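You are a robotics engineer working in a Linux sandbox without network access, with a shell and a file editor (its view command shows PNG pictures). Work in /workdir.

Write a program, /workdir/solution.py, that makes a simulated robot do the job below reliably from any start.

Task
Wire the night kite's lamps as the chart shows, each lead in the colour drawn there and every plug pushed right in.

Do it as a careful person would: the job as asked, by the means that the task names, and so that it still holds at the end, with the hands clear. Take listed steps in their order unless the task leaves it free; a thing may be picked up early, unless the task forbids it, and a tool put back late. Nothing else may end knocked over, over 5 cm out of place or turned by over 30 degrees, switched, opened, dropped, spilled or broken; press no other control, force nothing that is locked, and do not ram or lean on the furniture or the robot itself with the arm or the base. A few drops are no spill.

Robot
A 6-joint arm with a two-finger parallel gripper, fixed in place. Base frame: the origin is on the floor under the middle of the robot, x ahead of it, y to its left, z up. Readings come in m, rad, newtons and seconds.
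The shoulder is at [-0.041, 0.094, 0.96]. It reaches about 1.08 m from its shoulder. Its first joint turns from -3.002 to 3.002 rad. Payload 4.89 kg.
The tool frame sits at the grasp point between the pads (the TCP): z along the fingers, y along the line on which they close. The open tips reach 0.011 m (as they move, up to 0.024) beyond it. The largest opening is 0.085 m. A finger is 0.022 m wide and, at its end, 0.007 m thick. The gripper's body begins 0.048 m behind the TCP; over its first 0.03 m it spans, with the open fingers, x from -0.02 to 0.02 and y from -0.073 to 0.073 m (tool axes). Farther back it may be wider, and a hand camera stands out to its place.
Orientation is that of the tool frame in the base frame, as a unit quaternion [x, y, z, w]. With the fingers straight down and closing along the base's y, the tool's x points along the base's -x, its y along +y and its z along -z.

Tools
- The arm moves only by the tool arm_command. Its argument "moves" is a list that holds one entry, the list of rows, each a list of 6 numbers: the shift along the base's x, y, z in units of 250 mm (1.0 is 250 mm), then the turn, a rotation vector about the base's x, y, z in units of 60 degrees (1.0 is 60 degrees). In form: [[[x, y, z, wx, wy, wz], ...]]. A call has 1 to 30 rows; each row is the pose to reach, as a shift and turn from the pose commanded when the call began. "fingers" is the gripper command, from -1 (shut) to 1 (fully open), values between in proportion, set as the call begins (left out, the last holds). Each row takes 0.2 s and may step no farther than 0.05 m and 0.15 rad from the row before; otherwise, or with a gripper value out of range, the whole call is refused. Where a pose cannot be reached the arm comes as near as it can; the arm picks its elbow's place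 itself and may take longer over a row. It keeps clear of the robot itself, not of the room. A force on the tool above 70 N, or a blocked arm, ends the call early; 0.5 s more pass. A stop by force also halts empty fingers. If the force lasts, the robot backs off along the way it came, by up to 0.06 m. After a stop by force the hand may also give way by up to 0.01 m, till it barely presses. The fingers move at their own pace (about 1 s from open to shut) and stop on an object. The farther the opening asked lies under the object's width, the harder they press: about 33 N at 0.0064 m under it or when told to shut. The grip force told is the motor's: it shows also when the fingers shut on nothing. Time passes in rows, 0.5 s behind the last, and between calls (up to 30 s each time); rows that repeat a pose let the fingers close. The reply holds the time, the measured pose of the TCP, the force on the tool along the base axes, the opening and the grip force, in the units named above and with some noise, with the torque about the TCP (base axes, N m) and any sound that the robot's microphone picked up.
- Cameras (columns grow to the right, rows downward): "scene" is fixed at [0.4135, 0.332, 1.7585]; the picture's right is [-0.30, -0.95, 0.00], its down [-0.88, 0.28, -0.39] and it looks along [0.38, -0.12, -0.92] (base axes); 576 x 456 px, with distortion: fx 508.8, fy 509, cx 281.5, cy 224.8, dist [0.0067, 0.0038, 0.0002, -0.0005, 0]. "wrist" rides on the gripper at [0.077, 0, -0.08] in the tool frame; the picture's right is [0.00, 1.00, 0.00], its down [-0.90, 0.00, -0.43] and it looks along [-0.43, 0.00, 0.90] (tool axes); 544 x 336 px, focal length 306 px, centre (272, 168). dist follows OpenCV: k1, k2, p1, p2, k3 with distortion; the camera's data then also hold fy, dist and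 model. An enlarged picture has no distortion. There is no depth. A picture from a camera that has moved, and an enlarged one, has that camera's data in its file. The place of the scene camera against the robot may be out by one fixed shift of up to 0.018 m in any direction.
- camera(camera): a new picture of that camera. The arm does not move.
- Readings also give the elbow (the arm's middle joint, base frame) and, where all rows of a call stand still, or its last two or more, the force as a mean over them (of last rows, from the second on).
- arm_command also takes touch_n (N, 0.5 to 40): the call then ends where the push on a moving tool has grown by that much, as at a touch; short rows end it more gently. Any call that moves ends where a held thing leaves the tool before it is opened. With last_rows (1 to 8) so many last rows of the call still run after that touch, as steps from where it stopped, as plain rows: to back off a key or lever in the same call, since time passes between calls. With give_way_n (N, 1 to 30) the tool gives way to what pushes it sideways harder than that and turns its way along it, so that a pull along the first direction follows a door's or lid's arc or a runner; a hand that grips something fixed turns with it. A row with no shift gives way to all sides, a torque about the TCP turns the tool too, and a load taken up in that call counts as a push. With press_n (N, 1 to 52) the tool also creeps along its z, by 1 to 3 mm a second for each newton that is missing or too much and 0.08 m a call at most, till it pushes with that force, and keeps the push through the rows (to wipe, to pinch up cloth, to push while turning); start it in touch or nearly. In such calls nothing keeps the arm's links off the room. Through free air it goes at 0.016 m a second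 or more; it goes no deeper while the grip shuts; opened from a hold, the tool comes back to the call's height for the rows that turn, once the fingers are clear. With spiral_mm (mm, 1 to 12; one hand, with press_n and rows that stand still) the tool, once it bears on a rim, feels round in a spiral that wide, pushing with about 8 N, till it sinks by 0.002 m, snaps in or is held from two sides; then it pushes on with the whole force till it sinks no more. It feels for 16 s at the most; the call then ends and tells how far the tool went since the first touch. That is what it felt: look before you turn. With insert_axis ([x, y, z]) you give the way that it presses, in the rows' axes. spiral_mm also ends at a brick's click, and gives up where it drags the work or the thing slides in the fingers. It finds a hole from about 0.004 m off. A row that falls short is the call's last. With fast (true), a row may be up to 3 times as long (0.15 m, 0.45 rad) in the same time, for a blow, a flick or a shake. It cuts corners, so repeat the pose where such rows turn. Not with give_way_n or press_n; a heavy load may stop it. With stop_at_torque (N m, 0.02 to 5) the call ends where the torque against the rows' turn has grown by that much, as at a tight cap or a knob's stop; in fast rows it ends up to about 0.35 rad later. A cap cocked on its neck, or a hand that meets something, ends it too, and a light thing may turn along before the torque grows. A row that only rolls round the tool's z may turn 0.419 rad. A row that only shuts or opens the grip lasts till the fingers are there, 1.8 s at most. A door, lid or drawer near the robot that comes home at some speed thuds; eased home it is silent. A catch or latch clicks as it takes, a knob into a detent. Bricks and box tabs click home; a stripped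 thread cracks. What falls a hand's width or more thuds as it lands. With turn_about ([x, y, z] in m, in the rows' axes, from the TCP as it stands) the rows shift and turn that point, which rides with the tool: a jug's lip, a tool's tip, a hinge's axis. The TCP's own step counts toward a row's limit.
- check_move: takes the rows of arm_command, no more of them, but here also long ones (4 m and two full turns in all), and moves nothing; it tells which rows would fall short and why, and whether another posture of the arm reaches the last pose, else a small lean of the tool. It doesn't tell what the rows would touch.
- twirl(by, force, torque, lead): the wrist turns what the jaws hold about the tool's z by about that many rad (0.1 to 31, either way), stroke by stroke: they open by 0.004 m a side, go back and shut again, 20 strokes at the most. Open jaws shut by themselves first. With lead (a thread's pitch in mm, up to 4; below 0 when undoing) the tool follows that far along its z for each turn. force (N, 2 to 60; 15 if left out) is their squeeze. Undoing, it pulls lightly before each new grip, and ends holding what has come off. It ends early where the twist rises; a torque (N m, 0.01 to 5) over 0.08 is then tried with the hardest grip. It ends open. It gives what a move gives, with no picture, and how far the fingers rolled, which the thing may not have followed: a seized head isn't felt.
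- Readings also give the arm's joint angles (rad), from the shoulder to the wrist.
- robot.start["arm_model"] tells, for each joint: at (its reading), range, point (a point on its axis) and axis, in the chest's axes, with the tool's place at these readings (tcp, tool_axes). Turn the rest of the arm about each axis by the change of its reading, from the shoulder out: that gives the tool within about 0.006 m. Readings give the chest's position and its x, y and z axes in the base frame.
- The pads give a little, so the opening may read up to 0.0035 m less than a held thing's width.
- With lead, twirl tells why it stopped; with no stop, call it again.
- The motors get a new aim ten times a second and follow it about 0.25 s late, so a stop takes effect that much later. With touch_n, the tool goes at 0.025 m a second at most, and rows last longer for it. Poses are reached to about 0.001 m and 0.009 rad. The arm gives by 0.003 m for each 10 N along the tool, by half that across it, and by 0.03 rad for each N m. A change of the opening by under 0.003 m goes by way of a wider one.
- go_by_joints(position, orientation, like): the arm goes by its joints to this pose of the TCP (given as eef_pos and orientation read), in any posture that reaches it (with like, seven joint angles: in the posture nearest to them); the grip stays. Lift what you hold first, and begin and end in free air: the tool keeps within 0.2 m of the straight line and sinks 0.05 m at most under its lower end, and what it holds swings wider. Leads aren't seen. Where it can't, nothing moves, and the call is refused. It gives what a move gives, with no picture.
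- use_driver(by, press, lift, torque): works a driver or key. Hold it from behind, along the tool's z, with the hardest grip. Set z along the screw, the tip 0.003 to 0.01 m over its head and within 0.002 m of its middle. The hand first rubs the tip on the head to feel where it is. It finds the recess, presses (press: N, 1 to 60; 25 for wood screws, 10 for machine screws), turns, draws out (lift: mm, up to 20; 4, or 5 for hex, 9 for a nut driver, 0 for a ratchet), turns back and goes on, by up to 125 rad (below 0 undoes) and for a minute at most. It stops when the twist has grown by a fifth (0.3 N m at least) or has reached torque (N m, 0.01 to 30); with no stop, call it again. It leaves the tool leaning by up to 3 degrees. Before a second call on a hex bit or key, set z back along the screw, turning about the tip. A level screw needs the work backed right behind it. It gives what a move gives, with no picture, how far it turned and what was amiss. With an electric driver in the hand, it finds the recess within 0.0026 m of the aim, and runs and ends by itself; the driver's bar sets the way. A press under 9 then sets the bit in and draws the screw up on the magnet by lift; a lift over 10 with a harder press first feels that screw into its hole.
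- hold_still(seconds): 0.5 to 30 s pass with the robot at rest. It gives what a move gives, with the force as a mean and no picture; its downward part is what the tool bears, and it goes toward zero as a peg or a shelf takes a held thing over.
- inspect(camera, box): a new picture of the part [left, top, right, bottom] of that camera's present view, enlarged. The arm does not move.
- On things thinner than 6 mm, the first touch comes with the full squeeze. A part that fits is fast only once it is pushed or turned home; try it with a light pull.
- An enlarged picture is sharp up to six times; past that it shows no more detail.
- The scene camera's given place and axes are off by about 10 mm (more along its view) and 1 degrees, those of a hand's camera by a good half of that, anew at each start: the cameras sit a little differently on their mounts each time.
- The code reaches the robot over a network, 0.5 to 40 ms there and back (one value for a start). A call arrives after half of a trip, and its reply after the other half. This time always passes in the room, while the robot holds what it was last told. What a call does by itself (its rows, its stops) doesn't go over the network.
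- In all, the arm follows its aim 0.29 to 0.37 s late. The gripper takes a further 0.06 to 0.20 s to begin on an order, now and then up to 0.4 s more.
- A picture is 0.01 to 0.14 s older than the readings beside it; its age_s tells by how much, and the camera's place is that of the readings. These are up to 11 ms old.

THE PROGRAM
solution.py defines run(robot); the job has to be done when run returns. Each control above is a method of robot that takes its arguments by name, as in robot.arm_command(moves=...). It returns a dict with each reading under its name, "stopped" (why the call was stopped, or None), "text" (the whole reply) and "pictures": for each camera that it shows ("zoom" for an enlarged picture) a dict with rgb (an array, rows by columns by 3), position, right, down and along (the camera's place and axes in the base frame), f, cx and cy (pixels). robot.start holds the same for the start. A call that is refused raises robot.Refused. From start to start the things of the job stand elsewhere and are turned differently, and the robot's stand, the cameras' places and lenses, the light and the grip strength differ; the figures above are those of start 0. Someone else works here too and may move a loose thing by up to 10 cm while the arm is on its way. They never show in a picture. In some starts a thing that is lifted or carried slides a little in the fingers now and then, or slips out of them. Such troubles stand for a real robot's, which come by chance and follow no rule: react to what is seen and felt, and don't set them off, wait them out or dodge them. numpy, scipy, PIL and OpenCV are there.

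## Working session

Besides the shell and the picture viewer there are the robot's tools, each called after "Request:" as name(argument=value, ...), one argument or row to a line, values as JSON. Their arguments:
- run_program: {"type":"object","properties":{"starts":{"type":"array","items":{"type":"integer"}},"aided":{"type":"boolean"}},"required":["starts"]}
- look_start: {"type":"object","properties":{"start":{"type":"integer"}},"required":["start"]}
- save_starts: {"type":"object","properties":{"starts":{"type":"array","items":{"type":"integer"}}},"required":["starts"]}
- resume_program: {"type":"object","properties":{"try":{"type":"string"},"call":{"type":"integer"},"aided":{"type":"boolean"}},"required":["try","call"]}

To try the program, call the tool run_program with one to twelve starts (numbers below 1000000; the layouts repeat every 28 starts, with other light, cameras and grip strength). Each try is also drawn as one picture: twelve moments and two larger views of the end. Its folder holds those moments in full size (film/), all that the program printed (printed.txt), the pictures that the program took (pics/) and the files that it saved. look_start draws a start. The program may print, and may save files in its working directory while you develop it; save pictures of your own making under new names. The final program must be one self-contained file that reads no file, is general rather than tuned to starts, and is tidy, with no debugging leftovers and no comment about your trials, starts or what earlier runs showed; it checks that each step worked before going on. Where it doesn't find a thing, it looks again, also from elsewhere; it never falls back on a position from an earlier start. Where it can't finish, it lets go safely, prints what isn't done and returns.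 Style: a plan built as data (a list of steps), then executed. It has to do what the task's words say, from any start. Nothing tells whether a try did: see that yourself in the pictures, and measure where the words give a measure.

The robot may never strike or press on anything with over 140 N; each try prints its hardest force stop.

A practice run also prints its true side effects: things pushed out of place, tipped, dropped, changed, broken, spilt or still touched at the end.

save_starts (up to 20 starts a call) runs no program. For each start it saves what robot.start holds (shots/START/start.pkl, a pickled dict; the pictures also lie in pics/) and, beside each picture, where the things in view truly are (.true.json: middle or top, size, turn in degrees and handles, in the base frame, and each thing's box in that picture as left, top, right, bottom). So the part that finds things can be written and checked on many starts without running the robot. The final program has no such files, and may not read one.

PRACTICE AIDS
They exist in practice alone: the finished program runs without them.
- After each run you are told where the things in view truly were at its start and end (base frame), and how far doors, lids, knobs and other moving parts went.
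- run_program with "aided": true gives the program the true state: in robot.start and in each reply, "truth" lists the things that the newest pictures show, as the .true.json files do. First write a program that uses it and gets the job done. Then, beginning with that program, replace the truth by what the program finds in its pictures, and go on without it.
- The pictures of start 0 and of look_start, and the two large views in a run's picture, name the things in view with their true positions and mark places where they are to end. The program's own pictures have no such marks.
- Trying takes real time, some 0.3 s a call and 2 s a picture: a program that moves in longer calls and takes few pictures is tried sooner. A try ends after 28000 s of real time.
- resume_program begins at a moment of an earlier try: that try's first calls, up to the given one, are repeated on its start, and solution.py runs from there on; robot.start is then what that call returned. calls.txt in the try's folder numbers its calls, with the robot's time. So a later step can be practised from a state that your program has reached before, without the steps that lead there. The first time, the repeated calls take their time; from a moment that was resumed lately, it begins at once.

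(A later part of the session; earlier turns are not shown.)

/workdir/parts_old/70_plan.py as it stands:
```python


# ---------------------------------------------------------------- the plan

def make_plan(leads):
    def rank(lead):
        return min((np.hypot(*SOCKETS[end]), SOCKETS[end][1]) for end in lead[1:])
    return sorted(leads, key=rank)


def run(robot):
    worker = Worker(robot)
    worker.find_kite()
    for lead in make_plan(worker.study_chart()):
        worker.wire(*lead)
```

```bash
cd /workdir && sed -n 112,160p parts/40_world.py; sed -n 1,12p parts/45_planning.py; cat parts/50_arm.py parts/55_eyes.py
```

```text
    def note_leads(self, views):
        """Marks what all the views show lying on the table or the sail."""
        points = self.grid + 0.004 * UP
        seen = np.all([view.sees(points) for view in views], 0)
        ground = (self.table | (self.fittings > 0)) & (cv2.dilate(self.fittings, disc(2)) < 0.01)
        for colour in COLOURS:
            shows = np.uint8([view.sample(colour_map(view, colour), points) > 0.3 for view in views])
            found = shows[0].astype(bool) & np.all([cv2.dilate(other, disc(2)) for other in shows], 0)
            self.loose[colour] = np.where(seen, found & ground, self.loose[colour])

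    def lead_of(self, plug):
        """The cells of the plug's lead, also beyond other leads that cross it."""
        everything = cv2.dilate(np.uint8(sum(self.loose.values()) > 0), disc(2))
        labels = ndimage.label(everything)[0]
        return (labels == labels[self.cell(plug.centre)]) & self.loose[plug.colour]

    def lies_free(self, plug, others):
        """Whether the lead shows unbroken from this plug to another."""
        labels = ndimage.label(self.loose[plug.colour], np.ones((3, 3)))[0]
        return any(labels[self.cell(other.centre)] == labels[self.cell(plug.centre)] for other in others if other is not plug)

    def forget(self, colour, cells):
        self.loose[colour] &= ~cells

    def obstacles(self, target=None, also_plugged=(), left_out=None):
        """The target plug is no obstacle to the hand that goes for it."""
        loose = np.uint8(sum(self.loose.values()) > 0)
        if target is not None:
            loose[distance_to_segment(self.grid, target.at(-0.022), target.at(0.018)) < 0.0105] = 0
        solid = np.max([self.fittings, self.chart, 0.0135 * cv2.morphologyEx(loose, cv2.MORPH_OPEN, disc(2))], 0)
        for socket in {*self.plugged, *also_plugged} - {left_out}:
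            apart = flat_distance(PLAN, SOCKETS[socket])
            solid = np.maximum(solid, (SEATED_HEIGHT + BODY_HALF) * (apart < 0.007) + 0.015 * (apart < 0.004))
        return Obstacles(self.kite, np.float32(solid), np.float32(0.0045 * loose), self.cables_aloft())

    def cables_aloft(self):
        """About how high the cables of the plugs that are in may stand."""
        heights = np.zeros_like(self.fittings)
        for socket, plug in self.trailing.items():
            near = distance_to_segment(self.grid, self.kite.socket(socket), plug.centre) < 0.02
            heights[near] = HOOK_HEIGHT * ramp(flat_distance(self.grid[near], plug.centre), 0.06, 0.16)
        for ends in self.arches:
            heights[distance_to_segment(PLAN, *(SOCKETS[end] for end in ends)) < 0.025] = ARCH_HEIGHT
        return heights


# ---------------------------------------------------------------- choosing grasps and ways

GRIP_AT, HELD_OPENING, RELEASE_OPENING = -0.0055, 0.013, 0.021
STAND_OFF, HOVER, DRAG, HOOK = 0.05, 0.017, 0.015, 0.027
ROW_SHIFT, ROW_TURN, ROWS_PER_CALL = 0.045, 0.135, 30


def straight(start, end):
    """A leg, that is the pose as a function of progress, along a straight line."""
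    turn = turn_between(start[1], end[1])


# ---------------------------------------------------------------- moving the arm

def rows_for_one_call(poses):
    """How many of the rows to send, so that the arm pauses where it is slow anyway."""
    if len(poses) <= ROWS_PER_CALL:
        return len(poses)
    return min(range(ROWS_PER_CALL, 2, -1), key=lambda count: np.linalg.norm(poses[count][0] - poses[count - 1][0])
               + 0.0001 * (ROWS_PER_CALL - count))


class Arm:
    """Sends rows, and keeps track of the commanded pose and of what was heard."""

    def __init__(self, robot):
        self.robot, self.reading = robot, robot.start
        self.aim = self.pose
        self.heard, self.heard_pop = "", False

    @property
    def pose(self):
        return np.array(self.reading["eef_pos"]), Rotation.from_quat(self.reading["orientation"]).as_matrix()

    @property
    def opening(self):
        return self.reading["gripper_width"]

    def follow(self, poses, opening=None, **options):
        """Runs through the poses; returns why the arm stopped early, or None."""
        self.heard = ""
        if opening is not None:
            options["fingers"] = float(np.clip(2 * opening / FULL_OPENING - 1, -1, 1))
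        while poses:
            count = rows_for_one_call(poses)
            part, poses = poses[:count], poses[count:]
            rows = [np.r_[(position - self.aim[0]) / 0.25, turn_between(self.aim[1], axes) / np.radians(60)].tolist()
                    for position, axes in part]
            try:
                self.reading = self.robot.arm_command(moves=[rows], **options)
            except self.robot.Refused as refusal:
                raise Trouble(f"a move was refused: {refusal}") from refusal
            self.heard += str(self.reading.get("heard", ""))
            self.heard_pop |= "pop" in self.heard
            self.update_aim(part[-1], bool(self.reading["stopped"]) or "press_n" in options)
            if self.reading["stopped"]:
                return self.reading["stopped"]
        return None

    def update_aim(self, wanted, lost_track):
        """Blends in the measured pose, so that a lasting offset is made up for by the next move."""
        position, axes = self.pose
        share = 1.0 if lost_track or np.linalg.norm(position - wanted[0]) > 0.006 else 0.6
        self.aim = (wanted[0] + share * (position - wanted[0]), rotation(share * turn_between(wanted[1], axes)) @ wanted[1])

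    def line_to(self, pose, pace, rest=0, **options):
        return self.follow(rows_along(straight(self.aim, pose), pace) + [pose] * rest, **options)

    def set_opening(self, opening):
        return self.follow([self.aim] * 2, opening)


# ---------------------------------------------------------------- the hand's camera

def looking_at(target, distance, yaw, slant, over_fingers=0.0):
    """The tool pose whose camera sees the target from that far, slanting from straight down.

    The target shows at an angle over the picture's middle, away from the fingers.
    """
    axes = hand(yaw, np.arcsin(0.43) - slant - over_fingers)
    sight = CAMERA_AXES @ [0, -np.sin(over_fingers), np.cos(over_fingers)]
    return target - axes @ (CAMERA_AT + distance * sight), axes


def viewpoints(obstacles, target, distance, opening, yaws=range(-150, 181, 30), slants=(5, 20, 35, 50)):
    """Free poses from which the camera sees the target, each with its cost."""
    poses = [looking_at(target, distance, *np.radians(angles), 0.15) for angles in product(yaws, slants)]
    return [(cost, pose) for pose in poses if (cost := obstacles.cost(pose, opening)) < 4]


def effort(start, end):
    return np.abs(joints_for(*end, strict=False) - joints_for(*start, strict=False)).max()


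def sight_on(plug, camera):
    """From which side of its length a camera sees the plug, and how nearly end on."""
    back, normal = unit(camera - plug.centre), plug.normal()
    return np.arctan2(back @ np.cross(plug.axis, normal), back @ normal), abs(back @ plug.axis)


def camera_place(pose):
    return pose[0] + pose[1] @ CAMERA_AT


def stereo_pair(obstacles, plug, start, opening):
    """Two poses that see a plug from either side of its length."""
    options = []
    for cost, pose in viewpoints(obstacles, plug.centre, 0.25, opening):
        side, end_on = sight_on(plug, camera_place(pose))
        steep = unit(camera_place(pose) - plug.centre)[2]
        options.append((cost + 4 * ramp(end_on, 0.4, 0.9) + 2 * ramp(steep, 0.8, 0.5), side, joints_for(*pose), pose))
    if not options:
        raise Trouble("the camera can't be brought to a plug")
    pair = min(product(options, repeat=2), key=lambda two: (
        two[0][0] + two[1][0] + 10 * ramp(abs(wrap(two[0][1] - two[1][1])), 0.9, 0)
        + np.abs(two[0][2] - two[1][2]).max() / 3))
    return sorted((option[3] for option in pair), key=lambda pose: effort(start, pose))


def well_seen(plug, views):
    """Whether two views pin the plug down."""
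    (first, first_end_on), (second, second_end_on) = (sight_on(plug, view.position) for view in views)
    whole = all(view.sees(np.array([[plug.at(-0.03), plug.at(0.025)]])).all() for view in views)
    return whole and abs(wrap(first - second)) > 0.5 and max(first_end_on, second_end_on) < 0.8


@dataclass
class Shot:
    picture: dict
    tcp: np.ndarray
    opening: float


class Eyes:
    """Takes pictures with the hand's camera and learns how that camera sits on its mount."""

    def __init__(self, robot, arm):
        self.robot, self.arm = robot, arm
        self.mount_error, self.gains = np.zeros(6), np.ones(3)
        self.lens = self.view(self.shoot())

    def shoot(self, box=None):
        if box is None:
            picture = self.robot.camera(camera="wrist")["pictures"]["wrist"]
        else:
            picture = self.robot.inspect(camera="wrist", box=[int(edge) for edge in box])["pictures"]["zoom"]
        return Shot(picture, self.arm.pose[0], self.arm.opening)

    def placed(self, shot, mount_error):
        """Place and axes of the camera, and axes of the tool, when the shot was taken."""
        given = camera_axes(shot.picture)
        tool = given @ CAMERA_AXES.T
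        return shot.tcp + tool @ (CAMERA_AT + mount_error[:3]), given @ rotation(mount_error[3:]), tool

    def view(self, shot):
        position, axes, tool = self.placed(shot, self.mount_error)
        view = View(shot.picture, position, axes)
        view.tool, view.gains = (shot.tcp, tool), self.gains
        for corners in finger_blocks(shot.opening):
            outline = view.project(shot.tcp + corners.reshape(-1, 3) @ tool.T)
            cv2.fillConvexPoly(view.hidden, cv2.convexHull(np.int32(np.clip(outline, -9999, 9999))), 1)
        view.hidden = cv2.dilate(view.hidden, np.ones((int(view.focal[0] / 120) * 2 + 1,) * 2))
        return view

    def before_lens(self, point):
        position, axes = self.arm.pose
        return ((point - position) @ axes - CAMERA_AT - self.mount_error[:3]) @ CAMERA_AXES

    def has_in_view(self, point):
        local = self.before_lens(point)
        return (np.abs(local[:2]) + 0.025 < local[2] * self.lens.size / 2 / self.lens.focal).all()

    def look(self, at, span):
        """An enlarged view that shows span metres of the picture's height round a point."""
        local = self.before_lens(at)
        half = self.lens.size / 2 * np.clip(self.lens.focal[0] * span / local[2] / self.lens.size[1], 1 / 6, 1)
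        middle = np.clip(local[:2] / local[2] * self.lens.focal + self.lens.centre, half, self.lens.size - half)
        return self.view(self.shoot([*(middle - half), *(middle + half)]))

    def look_wide(self):
        """The whole view at twice the size, put together from four enlarged ones."""
        width, height = self.lens.size // 2
        shots = [[self.shoot([x, y, x + width, y + height]) for x in (0, width)] for y in (0, height)]
        rgb = np.vstack([np.hstack([shot.picture["rgb"] for shot in row]) for row in shots])
        return self.view(Shot({**shots[0][0].picture, "rgb": rgb}, shots[0][0].tcp, shots[0][0].opening))

    def calibrate(self, shots, kite):
        """Fits the camera's mount and the kite's pose to the sockets' rings; returns the kite, or None."""
        for slack in (0.012, 0.004, 0.002):
            views = [self.view(shot) for shot in shots]
            seen = [(k, name, find_ring(view, kite.socket(name), slack)) for k, view in enumerate(views) for name in SOCKETS]
            seen = [ring for ring in seen if ring[2] is not None]
            if len(seen) < 5 * len(shots):
                return None

            def misfit(values):
                trial = Kite(values[6:9], values[9])
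                for view, shot in zip(views, shots):
                    view.position, view.axes, _ = self.placed(shot, values[:6])
                errors = [views[k].project(trial.socket(name)) - pixel for k, name, pixel in seen]
                return np.r_[np.concatenate(errors), values[:6] * 20]

            fit = least_squares(misfit, np.r_[self.mount_error, kite.origin, kite.yaw], loss="cauchy", f_scale=0.5, x_scale=0.001)
            self.mount_error, kite = fit.x[:6], Kite(fit.x[6:9], fit.x[9])
        return kite if np.median(np.abs(fit.fun)) < 0.4 else None
```

```bash
cd /workdir && cat parts/60_worker.py
```

```text
# ---------------------------------------------------------------- getting about and finding things

class Scout:
    """Moves the hand round what is known to be there, and looks."""

    def __init__(self, robot):
        self.robot = robot
        self.arm = Arm(robot)
        self.eyes = Eyes(robot, self.arm)
        self.world, self.held, self.lying = None, None, []

    def move(self, rows, opening=None, **options):
        stopped = self.arm.follow(rows, opening, **options)
        if self.held and (self.arm.opening < 0.0105 or "left the tool" in str(stopped)):
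            raise Trouble("the plug slipped in the fingers")
        if stopped:
            raise Trouble(f"the arm stopped: {stopped}")

    def travel(self, goal, opening=None, rest=2, load=NO_LOAD, **style):
        if self.world is None:
            rows = rows_along(swept(self.arm.aim, goal))
        else:
            widest = max(self.arm.opening, opening or 0)
            rows = route(self.world.obstacles(), self.arm.aim, goal, widest, load, **style)
        self.move(rows + [goal] * rest, opening)

    def view_from_afar(self, target, distance, slants, yaw=0.0, opening=None, over_fingers=0.0):
        """Takes the camera to the first pose within reach; tells whether there was one."""
        for slant in slants:
            pose = looking_at(target, distance, yaw, np.radians(slant), over_fingers)
            if joints_for(*pose) is not None:
                self.travel(pose, opening)
                return True
        return False

    def find_kite(self):
        scene = self.robot.camera(camera="scene")["pictures"]["scene"]
        rough = find_sail(View(scene, scene["position"], camera_axes(scene)))
        around = [USUAL_TABLE_HEIGHT * UP + 0.7 * heading(angle) for angle in np.radians([20, -25, 65, 0, 45])]
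        for target in ([rough.origin] if rough else []) + around:
            if self.view_from_afar(target, 0.5, range(15, 50, 5), opening=FULL_OPENING):
                rough = find_sail(self.eyes.view(self.eyes.shoot()))
                kite = rough and self.measure_kite(rough)
                if kite:
                    self.world = World(kite)
                    return
        raise Trouble("the kite was not found")

    def measure_kite(self, rough):
        if not self.view_from_afar(rough.to_base([0, 0, 0.02]), 0.33, range(10, 40, 5), rough.yaw):
            return None
        shots = [self.eyes.shoot()]
        view = self.eyes.view(shots[0])
        self.eyes.gains = white_balance(view)
        kite = find_sockets(view, find_sail(view) or rough)
        if kite is None:
            return None
        middle = kite.to_base([-0.03, 0, 0.02])
        for distance, yaw, slant in [(0.26, 70, 25), (0.24, 0, 45), (0.26, -70, 25), (0.2, 0, 10)]:
            if self.view_from_afar(middle, distance, [slant, slant + 10], kite.yaw + np.radians(yaw)):
                shots.append(self.eyes.shoot())
        return self.eyes.calibrate(shots, kite)

    def study_chart(self):
        kite = self.world.kite
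        for side, distance in [(0, 0.5), (0, 0.42), (0.15, 0.55), (-0.15, 0.55)]:
            if self.view_from_afar(kite.to_base([0.27, side, 0.17]), distance, (62, 55, 48), kite.yaw):
                chart = find_chart(self.eyes.view(self.eyes.shoot()), kite)
                leads = chart and read_chart(self.eyes.look(chart.drawn([-0.01, 0]), 0.27), chart)
                if leads:
                    self.world.chart = np.float32(chart.height_at(self.world.grid))
                    return leads
        raise Trouble("the chart could not be read")

    def survey(self, colour, aside=0.0):
        """Looks over the whole table, notes the loose leads, and returns what may be loose plugs of one colour."""
        world, kite = self.world, self.world.kite
        if not self.view_from_afar(kite.to_base([0.06, aside, 0]), 0.62, range(5, 50, 5), kite.yaw, 0, 0.08):
            return []
        view = self.eyes.look_wide()
        world.note_table(view)
        world.note_leads([view])
        grid = kite.to_base(plane_grid(np.arange(-0.25, 0.5, 0.001), np.arange(-0.66, 0.66, 0.001), PLUG_RADIUS))
        ground = cv2.erode(np.uint8(world.table | (cv2.dilate(world.fittings, disc(3)) > 0)), disc(3))
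        fixed = view.project(world.lookalikes())
        found = [search_plug([view], colour, blob) for blob in blobs(view, colour, grid)
                 if ground[world.cell(blob)] and np.linalg.norm(fixed - view.project(blob), axis=1).min() > 11]
        return distinct([fit_plug([view], plug, LYING_FLAT) for plug in found if plug.match > 0.4], least=0.45)

    def look_closely(self, rough, radius, ignore=()):
        """The loose plug of that colour near a rough place, measured from two sides."""
        for _ in range(3):
            views = []
            for pose in stereo_pair(self.world.obstacles(), rough, self.arm.aim, 0.025):
                self.travel(pose, 0.025)
                views.append(self.eyes.look(rough.centre, 0.08 + 1.3 * radius))
            self.world.note_leads(views)
            found = [plug for plug in self.plugs_near(views, rough, radius)
                     if all(flat_distance(plug.centre, other.centre) > 0.012 for other in ignore)]
            if not found:
                raise Trouble(f"the {rough.colour} plug is not where it was expected")
            rough, radius = min(found, key=lambda plug: flat_distance(plug.centre, rough.centre)), 0.03
            if well_seen(rough, views):
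                break
        return self.settled(views, rough)

    def plugs_near(self, views, rough, radius):
        world, found = self.world, []
        offsets = np.arange(-radius - 0.03, radius + 0.03, 0.001)
        grid = np.r_[rough.centre[:2], world.kite.table + PLUG_RADIUS] + plane_grid(offsets, offsets, 0)
        rises, tilts = np.arange(0, 0.06, 0.003), np.radians([0, 25, -25, -50, -75])
        for order in (views, views[::-1]):
            for blob in blobs(order[0], rough.colour, grid):
                plug = search_plug(order, rough.colour, blob, rises, tilts)
                is_new = all(np.linalg.norm(plug.centre - other.centre) > 0.01 for other in found)
                if plug.match > 0.55 and world.may_lie(plug) and is_new:
                    found.append(fit_plug(views, plug, [FREE] * 5))
        return [plug for plug in distinct(found)
                if world.may_lie(plug) and flat_distance(plug.centre, rough.centre) < radius]

    def settled(self, views, plug):
        """A plug that seems to lie flat on the bare table is fitted again as lying so."""
        level = self.world.kite.table + PLUG_RADIUS
        on_kite = self.world.fittings[self.world.cell(plug.centre)] > 0
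        if plug.centre[2] - level > 0.0015 or abs(plug.axis[2]) > 0.12 or on_kite:
            return plug
        flat = Plug(plug.colour, np.r_[plug.centre[:2], level], heading(bearing(plug.axis)))
        return fit_plug(views, flat, LYING_FLAT)

    def seat_from_here(self, socket):
        """How far the socket's plug stands proud: endless if the socket is empty, None if it can't be seen."""
        spot = self.world.kite.socket(socket)
        back = camera_place(self.arm.pose) - spot
        if np.linalg.norm(back) > 0.34 or unit(back)[2] > 0.8 or not self.eyes.has_in_view(spot):
            return None
        view = self.eyes.look(spot + 0.005 * UP, 0.07)
        rise, clearness = foot_height(view, spot)
        if clearness > 0.2 and rise > -0.0015:
            return rise
        return np.inf if find_ring(view, spot, 0.001) is not None else None

    def look_at_seat(self, socket):
        """The same from several sides, till one look finds the plug right in or two agree that it isn't."""
        rises, poses = [], None
        for _ in range(5):
            rise = self.seat_from_here(socket)
            rises += [] if rise is None else [rise]
            if len(rises) == 2 or (rises and rises[0] < 0.6 * PROUD):
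                break
            if poses is None:
                poses = viewpoints(self.world.obstacles(), self.world.kite.socket(socket), 0.25, self.arm.opening,
                                   slants=(42, 55))
            here = camera_place(self.arm.aim)
            poses = [(cost, pose) for cost, pose in poses if np.linalg.norm(camera_place(pose) - here) > 0.08]
            if not poses:
                break
            self.travel(min(poses, key=lambda option: option[0] + effort(self.arm.aim, option[1]))[1])
        if len(rises) == 2 and np.isinf(rises).sum() == 1:
            return min(rises)
        return np.mean(rises) if rises else None


# ---------------------------------------------------------------- handling the leads

class Worker(Scout):
    def __init__(self, robot):
        super().__init__(robot)
        self.way_back, self.anchor, self.seat_yaws = [], None, {}
        self.checked, self.parked, self.mishaps, self.blanks = set(), False, Counter(), []

    def pick(self, plug, grasp):
        """Takes a last look from close by, and grasps the plug if it has stayed where it was."""
        self.travel(backed_off(grasp.pose), grasp.opening)
        view = self.eyes.look(plug.centre, 0.07)
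        above = UP if abs(plug.axis[2]) < 0.75 else unit(view.position - plug.centre)
        again = fit_plug([view], plug, LYING_FLAT, above)
        shift = again.centre - plug.centre
        if again.match < 0.6 or np.linalg.norm(shift) > 0.004 or again.axis @ plug.axis < 0.98:
            raise Trouble(f"the {plug.colour} plug is not as it was seen before")
        self.grasp(shifted(grasp.pose, shift), grasp.held)

    def grasp(self, pose, held):
        """Goes in from the stand-off and shuts the fingers on a plug."""
        self.checked, self.parked = set(), False
        self.arm.line_to(backed_off(pose, 0.015), 0.4)
        self.arm.line_to(pose, 0.1, rest=1, touch_n=6)
        if np.linalg.norm(self.arm.pose[0] - pose[0]) > 0.0035:
            raise Trouble("the fingers met something on their way to a plug")
        self.arm.set_opening(0)
        if not 0.0105 < self.arm.opening < 0.0142:
            raise Trouble(f"the fingers shut to {self.arm.opening * 1000:.1f} mm, which is no plug alone")
        held = held.placed(pose).in_frame(self.arm.pose)
        self.held = Plug(held.colour, held.centre * [1, 0, 1], unit(held.axis * [1, 0, 1]))
        self.way_back = [pose]

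    def hoist(self):
        """Lifts the held plug till its lead hangs free."""
        start, level = self.arm.aim, self.world.kite.table + LEAD_SPAN[self.held.colour] + 0.08
        clear = raised(start, start[0][2] + 0.04)
        goal = raised((start[0], aligning(start[1][:, 2], -UP) @ start[1]), level)
        if start[0][2] < level - 0.05:
            self.move(rows_along(straight(start, clear), 0.3) + rows_along(swept(clear, goal), 0.6, smooth=True))

    def lay(self, rows):
        """Carries the hanging lead to the first of the rows, and lays it out along them."""
        if not rows:
            raise Trouble(f"there is no room to lay the {self.held.colour} lead down")
        self.travel(rows[0], rest=0, load=hanging_points(self.held, rows[0][1]), pace=0.8, smooth=True)
        self.move(rows[:1] * 5 + rows[1:] + rows[-1:])

    def push_down(self, socket, yaw):
        """Lowers the held plug along the socket's axis till it bears."""
        seated = self.world.seated(socket, self.held.colour)
        pose = seat_pose(self.held, seated, yaw)
        over = self.held.placed(self.arm.aim).centre[2] - seated.centre[2]
        self.arm.follow([shifted(pose, rise * UP) for rise in np.arange(over - 0.002, -0.011, -0.002)], touch_n=14)

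    def push_home(self, socket, yaw):
        """Pushes the held plug into the socket under it till it snaps, feeling round for the hole if need be."""
        self.push_down(socket, yaw)
        if "snap" not in self.arm.heard:
            self.arm.follow([self.arm.aim] * 3, press_n=18, spiral_mm=5, insert_axis=[0, 0, -1])
        if "snap" not in self.arm.heard:
            raise Trouble(f"the plug did not go into {socket}")
        self.world.plugged[socket], self.seat_yaws[socket] = self.held.colour, yaw

    def let_go(self, opening=RELEASE_OPENING):
        self.held, self.anchor = None, None
        self.arm.set_opening(opening)
        ways = (backed_off(self.arm.aim, distance) for distance in (0.1, 0.08, 0.06))
        clear = next((pose for pose in ways if joints_for(*pose) is not None), backed_off(self.arm.aim))
        self.arm.line_to(clear, 0.3, rest=1)

    def doubt(self, plug):
        """What speaks against a plug seen from afar: a poor fit, and earlier tries in vain at that place."""
        return 100 * ramp(plug.match, 0.72, 0.45) + 60 * sum(flat_distance(plug.centre, spot) < 0.01
                                                              for spot in self.blanks)

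    def find_trailing(self, anchor):
        """The free plug of the lead that is plugged into the anchor; it may have rolled a long way."""
        expected, socket = self.world.trailing[anchor], self.world.kite.socket(anchor)
        if self.mishaps[anchor] == 1:
            with suppress(Trouble):
                return self.look_closely(expected, 0.07, self.lying)
        for aside in (0, np.copysign(0.2, self.world.kite.to_kite(expected.centre)[1])):
            plugs = [plug for plug in self.survey(expected.colour, aside)
                     if flat_distance(plug.centre, socket) < LEAD_SPAN[plug.colour] - 0.02
                     and all(flat_distance(plug.centre, other.centre) > 0.012 for other in self.lying)]
            if plugs:
                rough = min(plugs, key=lambda plug: self.doubt(plug) + 50 * flat_distance(plug.centre, expected.centre))
                self.blanks.append(rough.centre)
                return self.look_closely(rough, 0.06, self.lying)
        raise Trouble(f"the {expected.colour} lead's second plug was not found")

    def choose_loose_plug(self, colour):
        """The plug by which a loose lead is best picked up."""
        world = self.world
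        for aside in (0, -0.25, 0.25):
            self.lying, options = self.survey(colour, aside), []
            for plug in self.lying:
                if any(flat_distance(plug.centre, other.centre) < 0.04 for other in world.trailing.values()):
                    continue
                obstacles = world.obstacles(plug)
                grasp = choose_grasp(obstacles, plug, limit=14)
                any_grasp = grasp or choose_grasp(obstacles, plug, to_insert=False, limit=30)
                cost = any_grasp.cost + 15 * (grasp is None) if any_grasp else 100
                options.append((cost + self.doubt(plug) + 20 * (not world.lies_free(plug, self.lying)), plug))
            if options:
                return min(options, key=lambda option: option[0])[1]
        raise Trouble(f"no loose {colour} lead was found")

    def take_loose_lead(self, colour):
        """Picks up a loose lead as it must be held for plugging in; first lays it within reach if need be."""
        world = self.world
        for _ in range(3):
            rough = self.choose_loose_plug(colour)
            self.blanks.append(rough.centre)
            plug = self.look_closely(rough, 0.025)
            obstacles = world.obstacles(plug)
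            grasp = choose_grasp(obstacles, plug, limit=14)
            any_grasp = grasp or choose_grasp(obstacles, plug, to_insert=False, limit=30)
            if not any_grasp:
                raise Trouble(f"the {colour} plug can't be grasped")
            self.pick(plug, any_grasp)
            lead = world.lead_of(plug)
            world.forget(colour, lead)
            self.lying = [other for other in self.lying if not lead[world.cell(other.centre)]]
            if grasp:
                return
            self.put_aside()
        raise Trouble(f"the {colour} lead did not come to lie within reach")

    def put_aside(self):
        """Lays the held lead out on a free part of the table."""
        self.hoist()
        self.lay(choose_strip(self.world, self.held, self.arm.aim))
        self.let_go(0.03)

    def grasp_standing(self, socket, rise=0.0):
        """Grasps a plug that stands in a socket, from the side it was put in from if that is still free."""
        plug = self.world.seated(socket, self.world.plugged[socket])
        plug.centre += rise * UP
        held = usual_grasp(Plug(plug.colour, np.zeros(3), heading(0)))[1]
        costs = seat_costs(self.world.obstacles(left_out=socket), held, plug)
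        cost, yaw = choose_yaw({yaw: cost + 8 * self.mishaps[socket, yaw] for yaw, cost in costs.items()},
                               self.seat_yaws[socket])
        if np.isinf(cost):
            raise Trouble(f"the plug in {socket} can't be grasped")
        self.mishaps[socket, yaw] += 1
        pose = seat_pose(held, plug, yaw)
        self.travel(backed_off(pose, 0.07), RELEASE_OPENING)
        self.grasp(pose, held)
        return yaw

    def unplug(self, socket):
        """Draws the only plug of a lead that is in out of its socket again, and keeps hold of it."""
        world = self.world
        self.grasp_standing(socket)
        del world.plugged[socket], world.trailing[socket], self.mishaps[socket]
        self.arm.line_to(shifted(self.arm.aim, HOVER * UP), 0.05)
        self.arm.heard_pop = False
        world.forget(self.held.colour, flat_distance(world.grid, self.arm.aim[0]) < LEAD_SPAN[self.held.colour])

    def plug_first_end(self, ends):
        """Puts the held plug into one of the sockets, laying its lead down on the way."""
        colour = self.held.colour
        self.hoist()
        layout = choose_layout(self.world, self.held, ends)
        self.lay(layout and layout.rows)
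        self.push_home(layout.first, layout.yaw)
        self.world.trailing[layout.first] = layout.trailing
        self.let_go()

    def plug_second_end(self, colour, anchor, socket):
        """Takes the plug that trails from the anchor's lead and puts it into the socket."""
        world = self.world
        self.mishaps[anchor] += 1
        plug = world.trailing[anchor] = self.find_trailing(anchor)
        obstacles = world.obstacles(plug)
        costs = seat_costs(obstacles, usual_grasp(plug)[1], world.seated(socket, colour))
        grasp = choose_grasp(obstacles, plug, limit=45, then=lambda pose, held: finish(
            obstacles, world, anchor, socket, pose, held, costs)[0])
        if grasp is None:
            self.mishaps[anchor] += 1
            raise Trouble(f"the {colour} lead's second plug can't be grasped")
        self.pick(plug, grasp)
        self.anchor = anchor
        world.forget(colour, world.lead_of(plug))
        costs = seat_costs(obstacles, self.held, world.seated(socket, colour))
        _, yaw, rows = finish(obstacles, world, anchor, socket, self.arm.aim, self.held, costs)
        self.way_back = rows[::-1] + self.way_back
        self.move(rows + rows[-1:])
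        self.push_home(socket, yaw)
        world.arches.add((anchor, socket))
        del world.trailing[anchor], self.mishaps[anchor]
        self.let_go()

    # ------------------------------------------------------------ the steps of the plan

    def wire(self, colour, *ends):
        """Wires one lead, from whatever state it is in."""
        world = self.world
        anchor = next((end for end in ends if end in world.plugged), None)
        if anchor is None:
            self.take_loose_lead(colour)
            self.plug_first_end(ends)
        elif self.mishaps[anchor] >= 3:
            self.unplug(anchor)
            self.plug_first_end(ends)
        anchor, socket = sorted(ends, key=lambda end: end not in world.plugged)
        self.plug_second_end(colour, anchor, socket)
        self.check(*(world.plugged if self.arm.heard_pop else [socket]))

    def check(self, *sockets):
        """Makes sure that the plugs are right in: pushes those that stand proud, and notes those that are gone."""
        self.arm.heard_pop = False
        for socket in sockets or [socket for socket in SOCKETS if socket in self.world.plugged]:
            rise = self.look_at_seat(socket)
            if rise == np.inf:
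                self.world.note_pulled_out(socket)
            elif rise is not None and rise > PROUD and self.mishaps[socket, "pushed"] < 2:
                yaw = self.grasp_standing(socket, rise)
                self.push_down(socket, yaw)
                self.mishaps[socket, "pushed"] += 1
                self.let_go()
            else:
                self.checked.add(socket)

    def park(self):
        """Takes the hand well away from the kite."""
        self.view_from_afar(self.world.kite.origin, 0.55, range(10, 50, 5), self.world.kite.yaw)
        self.parked = True

    def recover(self):
        """Puts down what is in the fingers and takes the hand clear."""
        if self.held and self.arm.opening > 0.0015:
            try:
                if self.anchor:
                    self.put_back()
                else:
                    self.put_aside()
            except Trouble as trouble:
                print(f"While putting a lead down: {trouble}")
        elif self.anchor:
            self.world.trailing[self.anchor].centre[:2] = self.arm.aim[0][:2]
        self.let_go(max(self.arm.opening + 0.008, RELEASE_OPENING))

    def put_back(self):
        """Takes a tethered plug back to where it was picked up."""
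        nearest = np.argmin([np.linalg.norm(position - self.arm.aim[0]) for position, _ in self.way_back[:-1]])
        rows = [shifted(row, 0.004 * UP) for row in self.way_back[nearest:]]
        self.arm.follow(rows_along(straight(self.arm.aim, rows[0]), 0.2) + rows[1:])
```

```bash
cd /workdir && cat parts/70_plan.py parts/30_plugs.py parts/20_kite.py
```

```text
# ---------------------------------------------------------------- the plan

ATTEMPTS_IN_A_ROW, ATTEMPTS = 3, 12


@dataclass
class Step:
    title: str
    action: Callable
    is_done: Callable
    is_begun: Callable = lambda: False
    attempts: int = 0


def make_plan(worker, leads):
    """The crowded hub comes first, from its middle outwards; then all is checked and the hand taken clear."""
    def wiring(colour, *ends):
        return Step(f"the {colour} lead from {ends[0]} to {ends[1]}", lambda: worker.wire(colour, *ends),
                    lambda: all(end in worker.world.plugged for end in ends),
                    lambda: any(end in worker.world.plugged for end in ends))

    def nearness(lead):
        return min((np.hypot(*SOCKETS[end]), SOCKETS[end][1]) for end in lead[1:])

    return [wiring(*lead) for lead in sorted(leads, key=nearness)] + [
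        Step("the check that every plug is right in", worker.check, lambda: worker.checked >= {*worker.world.plugged}),
        Step("taking the hand clear", worker.park, lambda: worker.parked)]


def execute(plan, worker):
    """Finishes what is begun, else takes the first open step; one that keeps failing waits for the others."""
    while open_steps := [step for step in plan if not step.is_done() and step.attempts < ATTEMPTS]:
        step = min(open_steps, key=lambda step: (not step.is_begun(), step.attempts // ATTEMPTS_IN_A_ROW))
        step.attempts += 1
        try:
            step.action()
        except Trouble as trouble:
            print(f"Trouble with {step.title}: {trouble}")
            worker.recover()


def run(robot):
    worker = Worker(robot)
    try:
        worker.find_kite()
        plan = make_plan(worker, worker.study_chart())
    except Trouble as trouble:
        print(f"No lead is wired: {trouble}")
        return
    execute(plan, worker)
    undone = [step.title for step in plan if not step.is_done()]
    print("Not done: " + "; ".join(undone) if undone else "All leads are wired as the chart shows.")


# ---------------------------------------------------------------- leads and their plugs

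PLUG_RADIUS, BODY_HALF, PLUG_HALF, CABLE_RADIUS = 0.0065, 0.013, 0.023, 0.0018
COLOURS = ("red", "yellow", "white", "green")
LEAD_SPAN = {"red": 0.237, "yellow": 0.25, "white": 0.265, "green": 0.217}
FREE, SURE = 20.0, 50000.0
LYING_FLAT = (FREE, FREE, SURE, FREE, SURE)
WOOD = np.array([160.0, 121.0, 74.0])


@dataclass
class Plug:
    """The middle of a plug's body and the direction in which its pin points."""
    colour: str
    centre: np.ndarray
    axis: np.ndarray
    match: float = 1.0

    def at(self, distance):
        return self.centre + distance * self.axis

    def normal(self, above=UP):
        """The direction square to the plug that is nearest to above."""
        above = above if abs(above @ self.axis) < 0.95 else np.roll(above, 1)
        return unit(above - (above @ self.axis) * self.axis)

    def in_frame(self, pose):
        return Plug(self.colour, (self.centre - pose[0]) @ pose[1], self.axis @ pose[1], self.match)

    def placed(self, pose):
        return Plug(self.colour, pose[0] + pose[1] @ self.centre, pose[1] @ self.axis, self.match)


def white_balance(view):
    """Gains that give the table's wood its usual colour."""
    rgb = view.rgb.reshape(-1, 3).astype(float)
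    wood = rgb[(rgb[:, 0] > 1.15 * rgb[:, 1]) & (rgb[:, 1] > 1.3 * rgb[:, 2]) & (rgb[:, 2] > 30)]
    return WOOD / np.median(wood, 0) if len(wood) > 2000 else np.ones(3)


def colour_map(view, colour):
    """For each pixel, from 0 to 1, how much it looks like a lead of that colour, or like wood."""
    if not view.cache:
        r, g, b = np.moveaxis(cv2.GaussianBlur(view.rgb.astype(np.float32), (0, 0), 0.6) * view.gains, 2, 0)
        total, least, most = r + g + b + 12, np.minimum(np.minimum(r, g), b), np.maximum(np.maximum(r, g), b)
        maps = {"red": ramp((r - g) / total, 0.19, 0.34),
                "yellow": ramp((np.minimum(r, g) - b) / total, 0.175, 0.26),
                "white": ramp((most - least) / total, 0.17, 0.08) * ramp(least, 65, 115),
                "green": ramp((g - np.maximum(r, b)) / total, 0.01, 0.15),
                "wood": ramp((r - b) / total, 0.1, 0.16) * ramp((g - b) / total, 0.04, 0.08)}
        view.cache = {name: (values * (1 - view.hidden)).astype(np.float32) for name, values in maps.items()}
    return view.cache[colour]


def probes():
    """Places along and across a plug (mm) where its colour should and should not show, with weights."""
    groups = [(0.7, [(s, r) for s in (-11, -6, 0, 6, 11) for r in (-4.5, 0, 4.5)]),
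              (0.3, [(s, 0) for s in (-16, -19, -22, -25, -28, -31)]),
              (-0.55, [(s, r) for s in (-11, -6, 0, 6, 11) for r in (-9, 9)]),
              (-0.2, [(s, r) for s in (-19, -23, -28) for r in (-6.5, 6.5)]),
              (-0.25, [(16, -5), (16, 5), (20, -5), (20, 5), (26, 0), (29, 0), (32, 0)])]
    return np.array([(s / 1000, r / 1000, weight / len(places)) for weight, places in groups for s, r in places]).T


PROBE_ALONG, PROBE_ACROSS, PROBE_WEIGHT = probes()


def plug_match(view, colour, centres, axes):
    """How well each of many plug poses agrees with the view: about 1 at best."""
    across = np.cross(axes, centres - view.position)
    across /= np.linalg.norm(across, axis=1, keepdims=True) + 1e-9
    points = centres[:, None] + PROBE_ALONG[:, None] * axes[:, None] + PROBE_ACROSS[:, None] * across[:, None]
    return view.sample(colour_map(view, colour), points) @ PROBE_WEIGHT


def coverage(view, rays, plug, swell):
    """How much of each ray's pixel the plug's coloured parts cover."""
    to_plug = plug.centre - view.position
    cosine = rays @ plug.axis
    sine = np.sqrt(np.maximum(1 - cosine ** 2, 1e-4))
    aside = np.abs(rays @ np.cross(plug.axis, to_plug)) / sine
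    along = (cosine * (rays @ to_plug) - plug.axis @ to_plug) / sine ** 2
    soft = max(0.00025, 0.8 * np.linalg.norm(to_plug) / view.focal[0])
    parts = [(0.0, BODY_HALF, PLUG_RADIUS, 1.0), (-0.0155, 0.0025, 0.0039, 1.0), (-0.0205, 0.0025, 0.0031, 1.0),
             (-0.026, 0.004, CABLE_RADIUS, 1.0), (0.0175, 0.005, 0.0026, 0.6 * (plug.colour == "white"))]
    free = 1.0
    for middle, half, radius, strength in parts:
        end = (half - np.abs(along - middle)) * sine + np.abs(cosine) * np.sqrt(np.maximum(radius ** 2 - aside ** 2, 0))
        free = np.minimum(free, 1 - strength * expit((radius + swell - aside) / soft) * expit((end + swell) / soft))
    return 1 - free


def fit_plug(views, guess, sureness, above=UP):
    """Fits the plug's outline to the views.

    Sureness weighs the guess: its shift along, sideways and upwards, then its swing sideways and upwards.
    """
    along, across = np.meshgrid(np.linspace(-0.029, 0.024, 54), np.linspace(-0.012, 0.012, 33))
    normal = guess.normal(above)
    frame = np.array([guess.axis, np.cross(normal, guess.axis), normal])
    plug, values = guess, np.zeros(6)

    def trial(v):
        return Plug(guess.colour, guess.centre + v[:3] @ frame, unit(guess.axis + v[3:5] @ frame[1:] / PLUG_HALF))

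    def misfit(v):
        return np.concatenate([coverage(view, rays, trial(v), v[5]) - seen for view, rays, seen in patches] + [v * [*sureness, 2000]])

    for _ in range(2):
        patches = []
        for view in views:
            side = unit(np.cross(plug.axis, plug.centre - view.position))
            points = plug.centre + along[..., None] * plug.axis + across[..., None] * side
            covered = sum(view.sample(colour_map(view, other), points) for other in COLOURS if other not in (plug.colour, "white"))
            keep = view.sees(points) & (covered < 0.3)
            rays = points[keep] - view.position
            patches.append((view, rays / np.linalg.norm(rays, axis=1, keepdims=True), view.sample(colour_map(view, plug.colour), points)[keep]))
        values = least_squares(misfit, values, x_scale=0.001, max_nfev=15, xtol=1e-3).x
        plug = trial(values)
    model = np.concatenate([coverage(view, rays, plug, values[5]) for view, rays, _ in patches])
    seen = np.concatenate([patch[2] for patch in patches])
    plug.match = np.minimum(model, seen).sum() / max(np.maximum(model, seen).sum(), 400)
    return plug


def blobs(view, colour, grid):
    """The points of a level millimetre grid at which something as thick as a plug shows."""
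    smooth = cv2.GaussianBlur(view.sample(colour_map(view, colour), grid), (0, 0), 4.5)
    return list(grid[(smooth > 0.45) & (smooth == cv2.dilate(smooth, np.ones((15, 15))))])


def search_plug(views, colour, blob, rises=(0.0,), tilts=(0.0,)):
    """The best of many plug poses on the first view's line of sight to the blob."""
    sight = blob - views[0].position
    spots = [blob + sight * rise / sight[2] for rise in rises]
    axes = [heading(yaw) * np.cos(tilt) + UP * np.sin(tilt) for yaw in np.radians(np.arange(0, 360, 10)) for tilt in tilts]
    centres = np.array([spot + shift * axis for spot in spots for axis in axes for shift in (-0.003, 0.0015, 0.006)])
    axes = np.tile(np.repeat(axes, 3, 0), (len(spots), 1))
    match = np.mean([plug_match(view, colour, centres, axes) for view in views], 0)
    best = match.argmax()
    return Plug(colour, centres[best], axes[best], match[best])


def distinct(plugs, least=0.6):
    """The plugs that fit well, each only once."""
    kept = []
    for plug in sorted(plugs, key=lambda plug: -plug.match):
        if plug.match > least and all(np.linalg.norm(plug.centre - other.centre) > 0.011 for other in kept):
            kept.append(plug)
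    return kept


def foot_height(view, socket):
    """How far over the socket the lower edge of a plug's body shows, and how clearly."""
    step = 0.0002
    rises, sides = np.arange(-0.004, 0.016, step), bearing(view.position - socket) + np.linspace(-0.9, 0.9, 19)
    points = socket + rises[:, None, None] * UP + PLUG_RADIUS * np.array([heading(side) for side in sides])
    if not view.sees(points).all():
        return 0.0, 0.0
    light = np.log(view.sample(view.rgb.astype(np.float32), points).max(2) + 12)
    edge = np.quantile(ndimage.gaussian_filter1d(light, 1.5, axis=0, order=1), 0.3, axis=1) * 5
    best = edge.argmax()
    return rises[best], edge[best] - np.abs(edge[best + 8:best + 30]).max(initial=0)


# ---------------------------------------------------------------- the kite (x to its nose, y to its left)

USUAL_TABLE_HEIGHT = 0.74
BOX_HEIGHT = 0.0225
RING_RADIUS = 0.0035
SAIL = np.array([[0.165, 0.0], [-0.117, 0.245], [-0.117, -0.245]])
SOCKETS = {
    "POWER": (0.0, 0.048), "A": (0.0, 0.016), "B": (0.0, -0.016), "C": (0.0, -0.048),
    "BATTERY": (-0.080, 0.0), "nose IN": (0.088, 0.011),
    "left IN": (-0.057, 0.074), "left OUT": (-0.057, 0.126), "left tip IN": (-0.086, 0.172),
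    "right IN": (-0.057, -0.074), "right OUT": (-0.057, -0.126), "right tip IN": (-0.086, -0.172),
}
BOXES = [(-0.024, 0.016, -0.064, 0.064), (-0.102, -0.066, -0.036, 0.036), (0.068, 0.100, -0.024, 0.024),
         (-0.077, -0.045, 0.061, 0.139), (-0.077, -0.045, -0.139, -0.061),
         (-0.106, -0.074, 0.159, 0.207), (-0.106, -0.074, -0.207, -0.159)]
LAMPS = [(-0.061, 0.100), (-0.061, -0.100), (-0.090, 0.194), (-0.090, -0.194), (0.084, -0.011)]
LAMP_RADIUS = 0.0095
CLAMPS = [((0.022, 0.119 * side), (0.043, 0.142 * side)) for side in (1, -1)]


@dataclass
class Kite:
    origin: np.ndarray
    yaw: float

    @property
    def table(self):
        return self.origin[2]

    def to_base(self, points):
        return np.asarray(points, float) @ rot_z(self.yaw).T + self.origin

    def to_kite(self, points):
        return (np.asarray(points, float) - self.origin) @ rot_z(self.yaw)

    def socket(self, name):
        return self.to_base([*SOCKETS[name], BOX_HEIGHT])


def find_sail(view):
    """The kite's rough pose from the dark blue of its sail, or None."""
    step, half = 0.004, 70
    xs, ys = np.arange(0.0, 1.4, step), np.arange(-0.7, 1.1, step)
    rgb = view.rgb.astype(np.float32) + 4
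    blue = (rgb[..., 2] > 1.7 * rgb[..., 0]) & (rgb[..., 2] > 1.45 * rgb[..., 1])
    wood = (rgb[..., 0] > 1.4 * rgb[..., 2]) & (rgb[..., 1] > 1.1 * rgb[..., 2])
    votes = view.sample(blue.astype(np.float32) - wood, plane_grid(xs, ys, USUAL_TABLE_HEIGHT))
    best, found = 0.3, None
    for yaw in np.radians(np.arange(-180, 180, 3)):
        corners = SAIL @ rot_z(yaw)[:2, :2].T / step + half
        inside = cv2.fillPoly(np.zeros((2 * half + 1,) * 2, np.float32), [np.int32(corners[:, ::-1] * 16)], 1, shift=4)
        rim = cv2.dilate(inside, np.ones((7, 7))) - inside
        match = cv2.filter2D(votes, -1, (inside - rim) / (inside + rim).sum(), borderType=cv2.BORDER_CONSTANT)
        row, column = np.unravel_index(match.argmax(), match.shape)
        if match[row, column] > best:
            best, found = match[row, column], Kite(np.array([xs[row], ys[column], USUAL_TABLE_HEIGHT]), yaw)
    return found


def ring_match(view, points, step):
    """How well a socket's bright ring fits at each point of a level grid."""
    offsets = np.arange(-round(0.006 / step), round(0.006 / step) + 1) * step
    ring = np.exp(-((np.hypot(*np.meshgrid(offsets, offsets)) - RING_RADIUS) / 0.0008) ** 2).astype(np.float32)
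    grey = view.sample(view.rgb.astype(np.float32).mean(2), points)
    grey += np.random.default_rng(0).normal(0, 1, grey.shape).astype(np.float32)
    match = np.pad(cv2.matchTemplate(grey, ring, cv2.TM_CCOEFF_NORMED), len(offsets) // 2)
    return match * view.sees(points)


def find_sockets(view, rough):
    """The kite's pose at which the pattern of its sockets fits the rings in the view, or None."""
    step, slack = 0.0005, 80
    xs, ys = np.arange(-0.17, 0.17, step), np.arange(-0.25, 0.25, step)
    match = ring_match(view, rough.to_base(plane_grid(xs, ys, BOX_HEIGHT)), step)
    match = cv2.GaussianBlur(cv2.dilate(np.clip(match - 0.4, 0, 0.4), np.ones((11, 11))), (0, 0), 2)
    best, found = 6 * 0.3, None
    for yaw in np.radians(np.arange(-7, 7, 0.5)):
        cells = np.int32((np.array(list(SOCKETS.values())) @ rot_z(yaw)[:2, :2].T - [xs[0], ys[0]]) / step)
        total = sum(match[r - slack:r + slack, c - slack:c + slack] for r, c in cells)
        row, column = np.unravel_index(total.argmax(), total.shape)
        if total[row, column] > best:
            best = total[row, column]
            found = Kite(rough.to_base([(row - slack) * step, (column - slack) * step, 0]), rough.yaw + yaw)
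    return found


def find_ring(view, near, slack):
    """The pixel of the socket's ring that lies within slack of a point, or None."""
    step = 0.00025
    offsets = np.arange(-slack - 0.006, slack + 0.006, step)
    grid = near + plane_grid(offsets, offsets, 0)
    match = ring_match(view, grid, step)
    row, column = np.unravel_index(match.argmax(), match.shape)
    if match[row, column] < 0.65:
        return None
    weight = np.clip(match[row - 3:row + 4, column - 3:column + 4] - 0.8 * match[row, column], 0, None)
    return view.project(np.tensordot(weight, grid[row - 3:row + 4, column - 3:column + 4], 2) / weight.sum())
```

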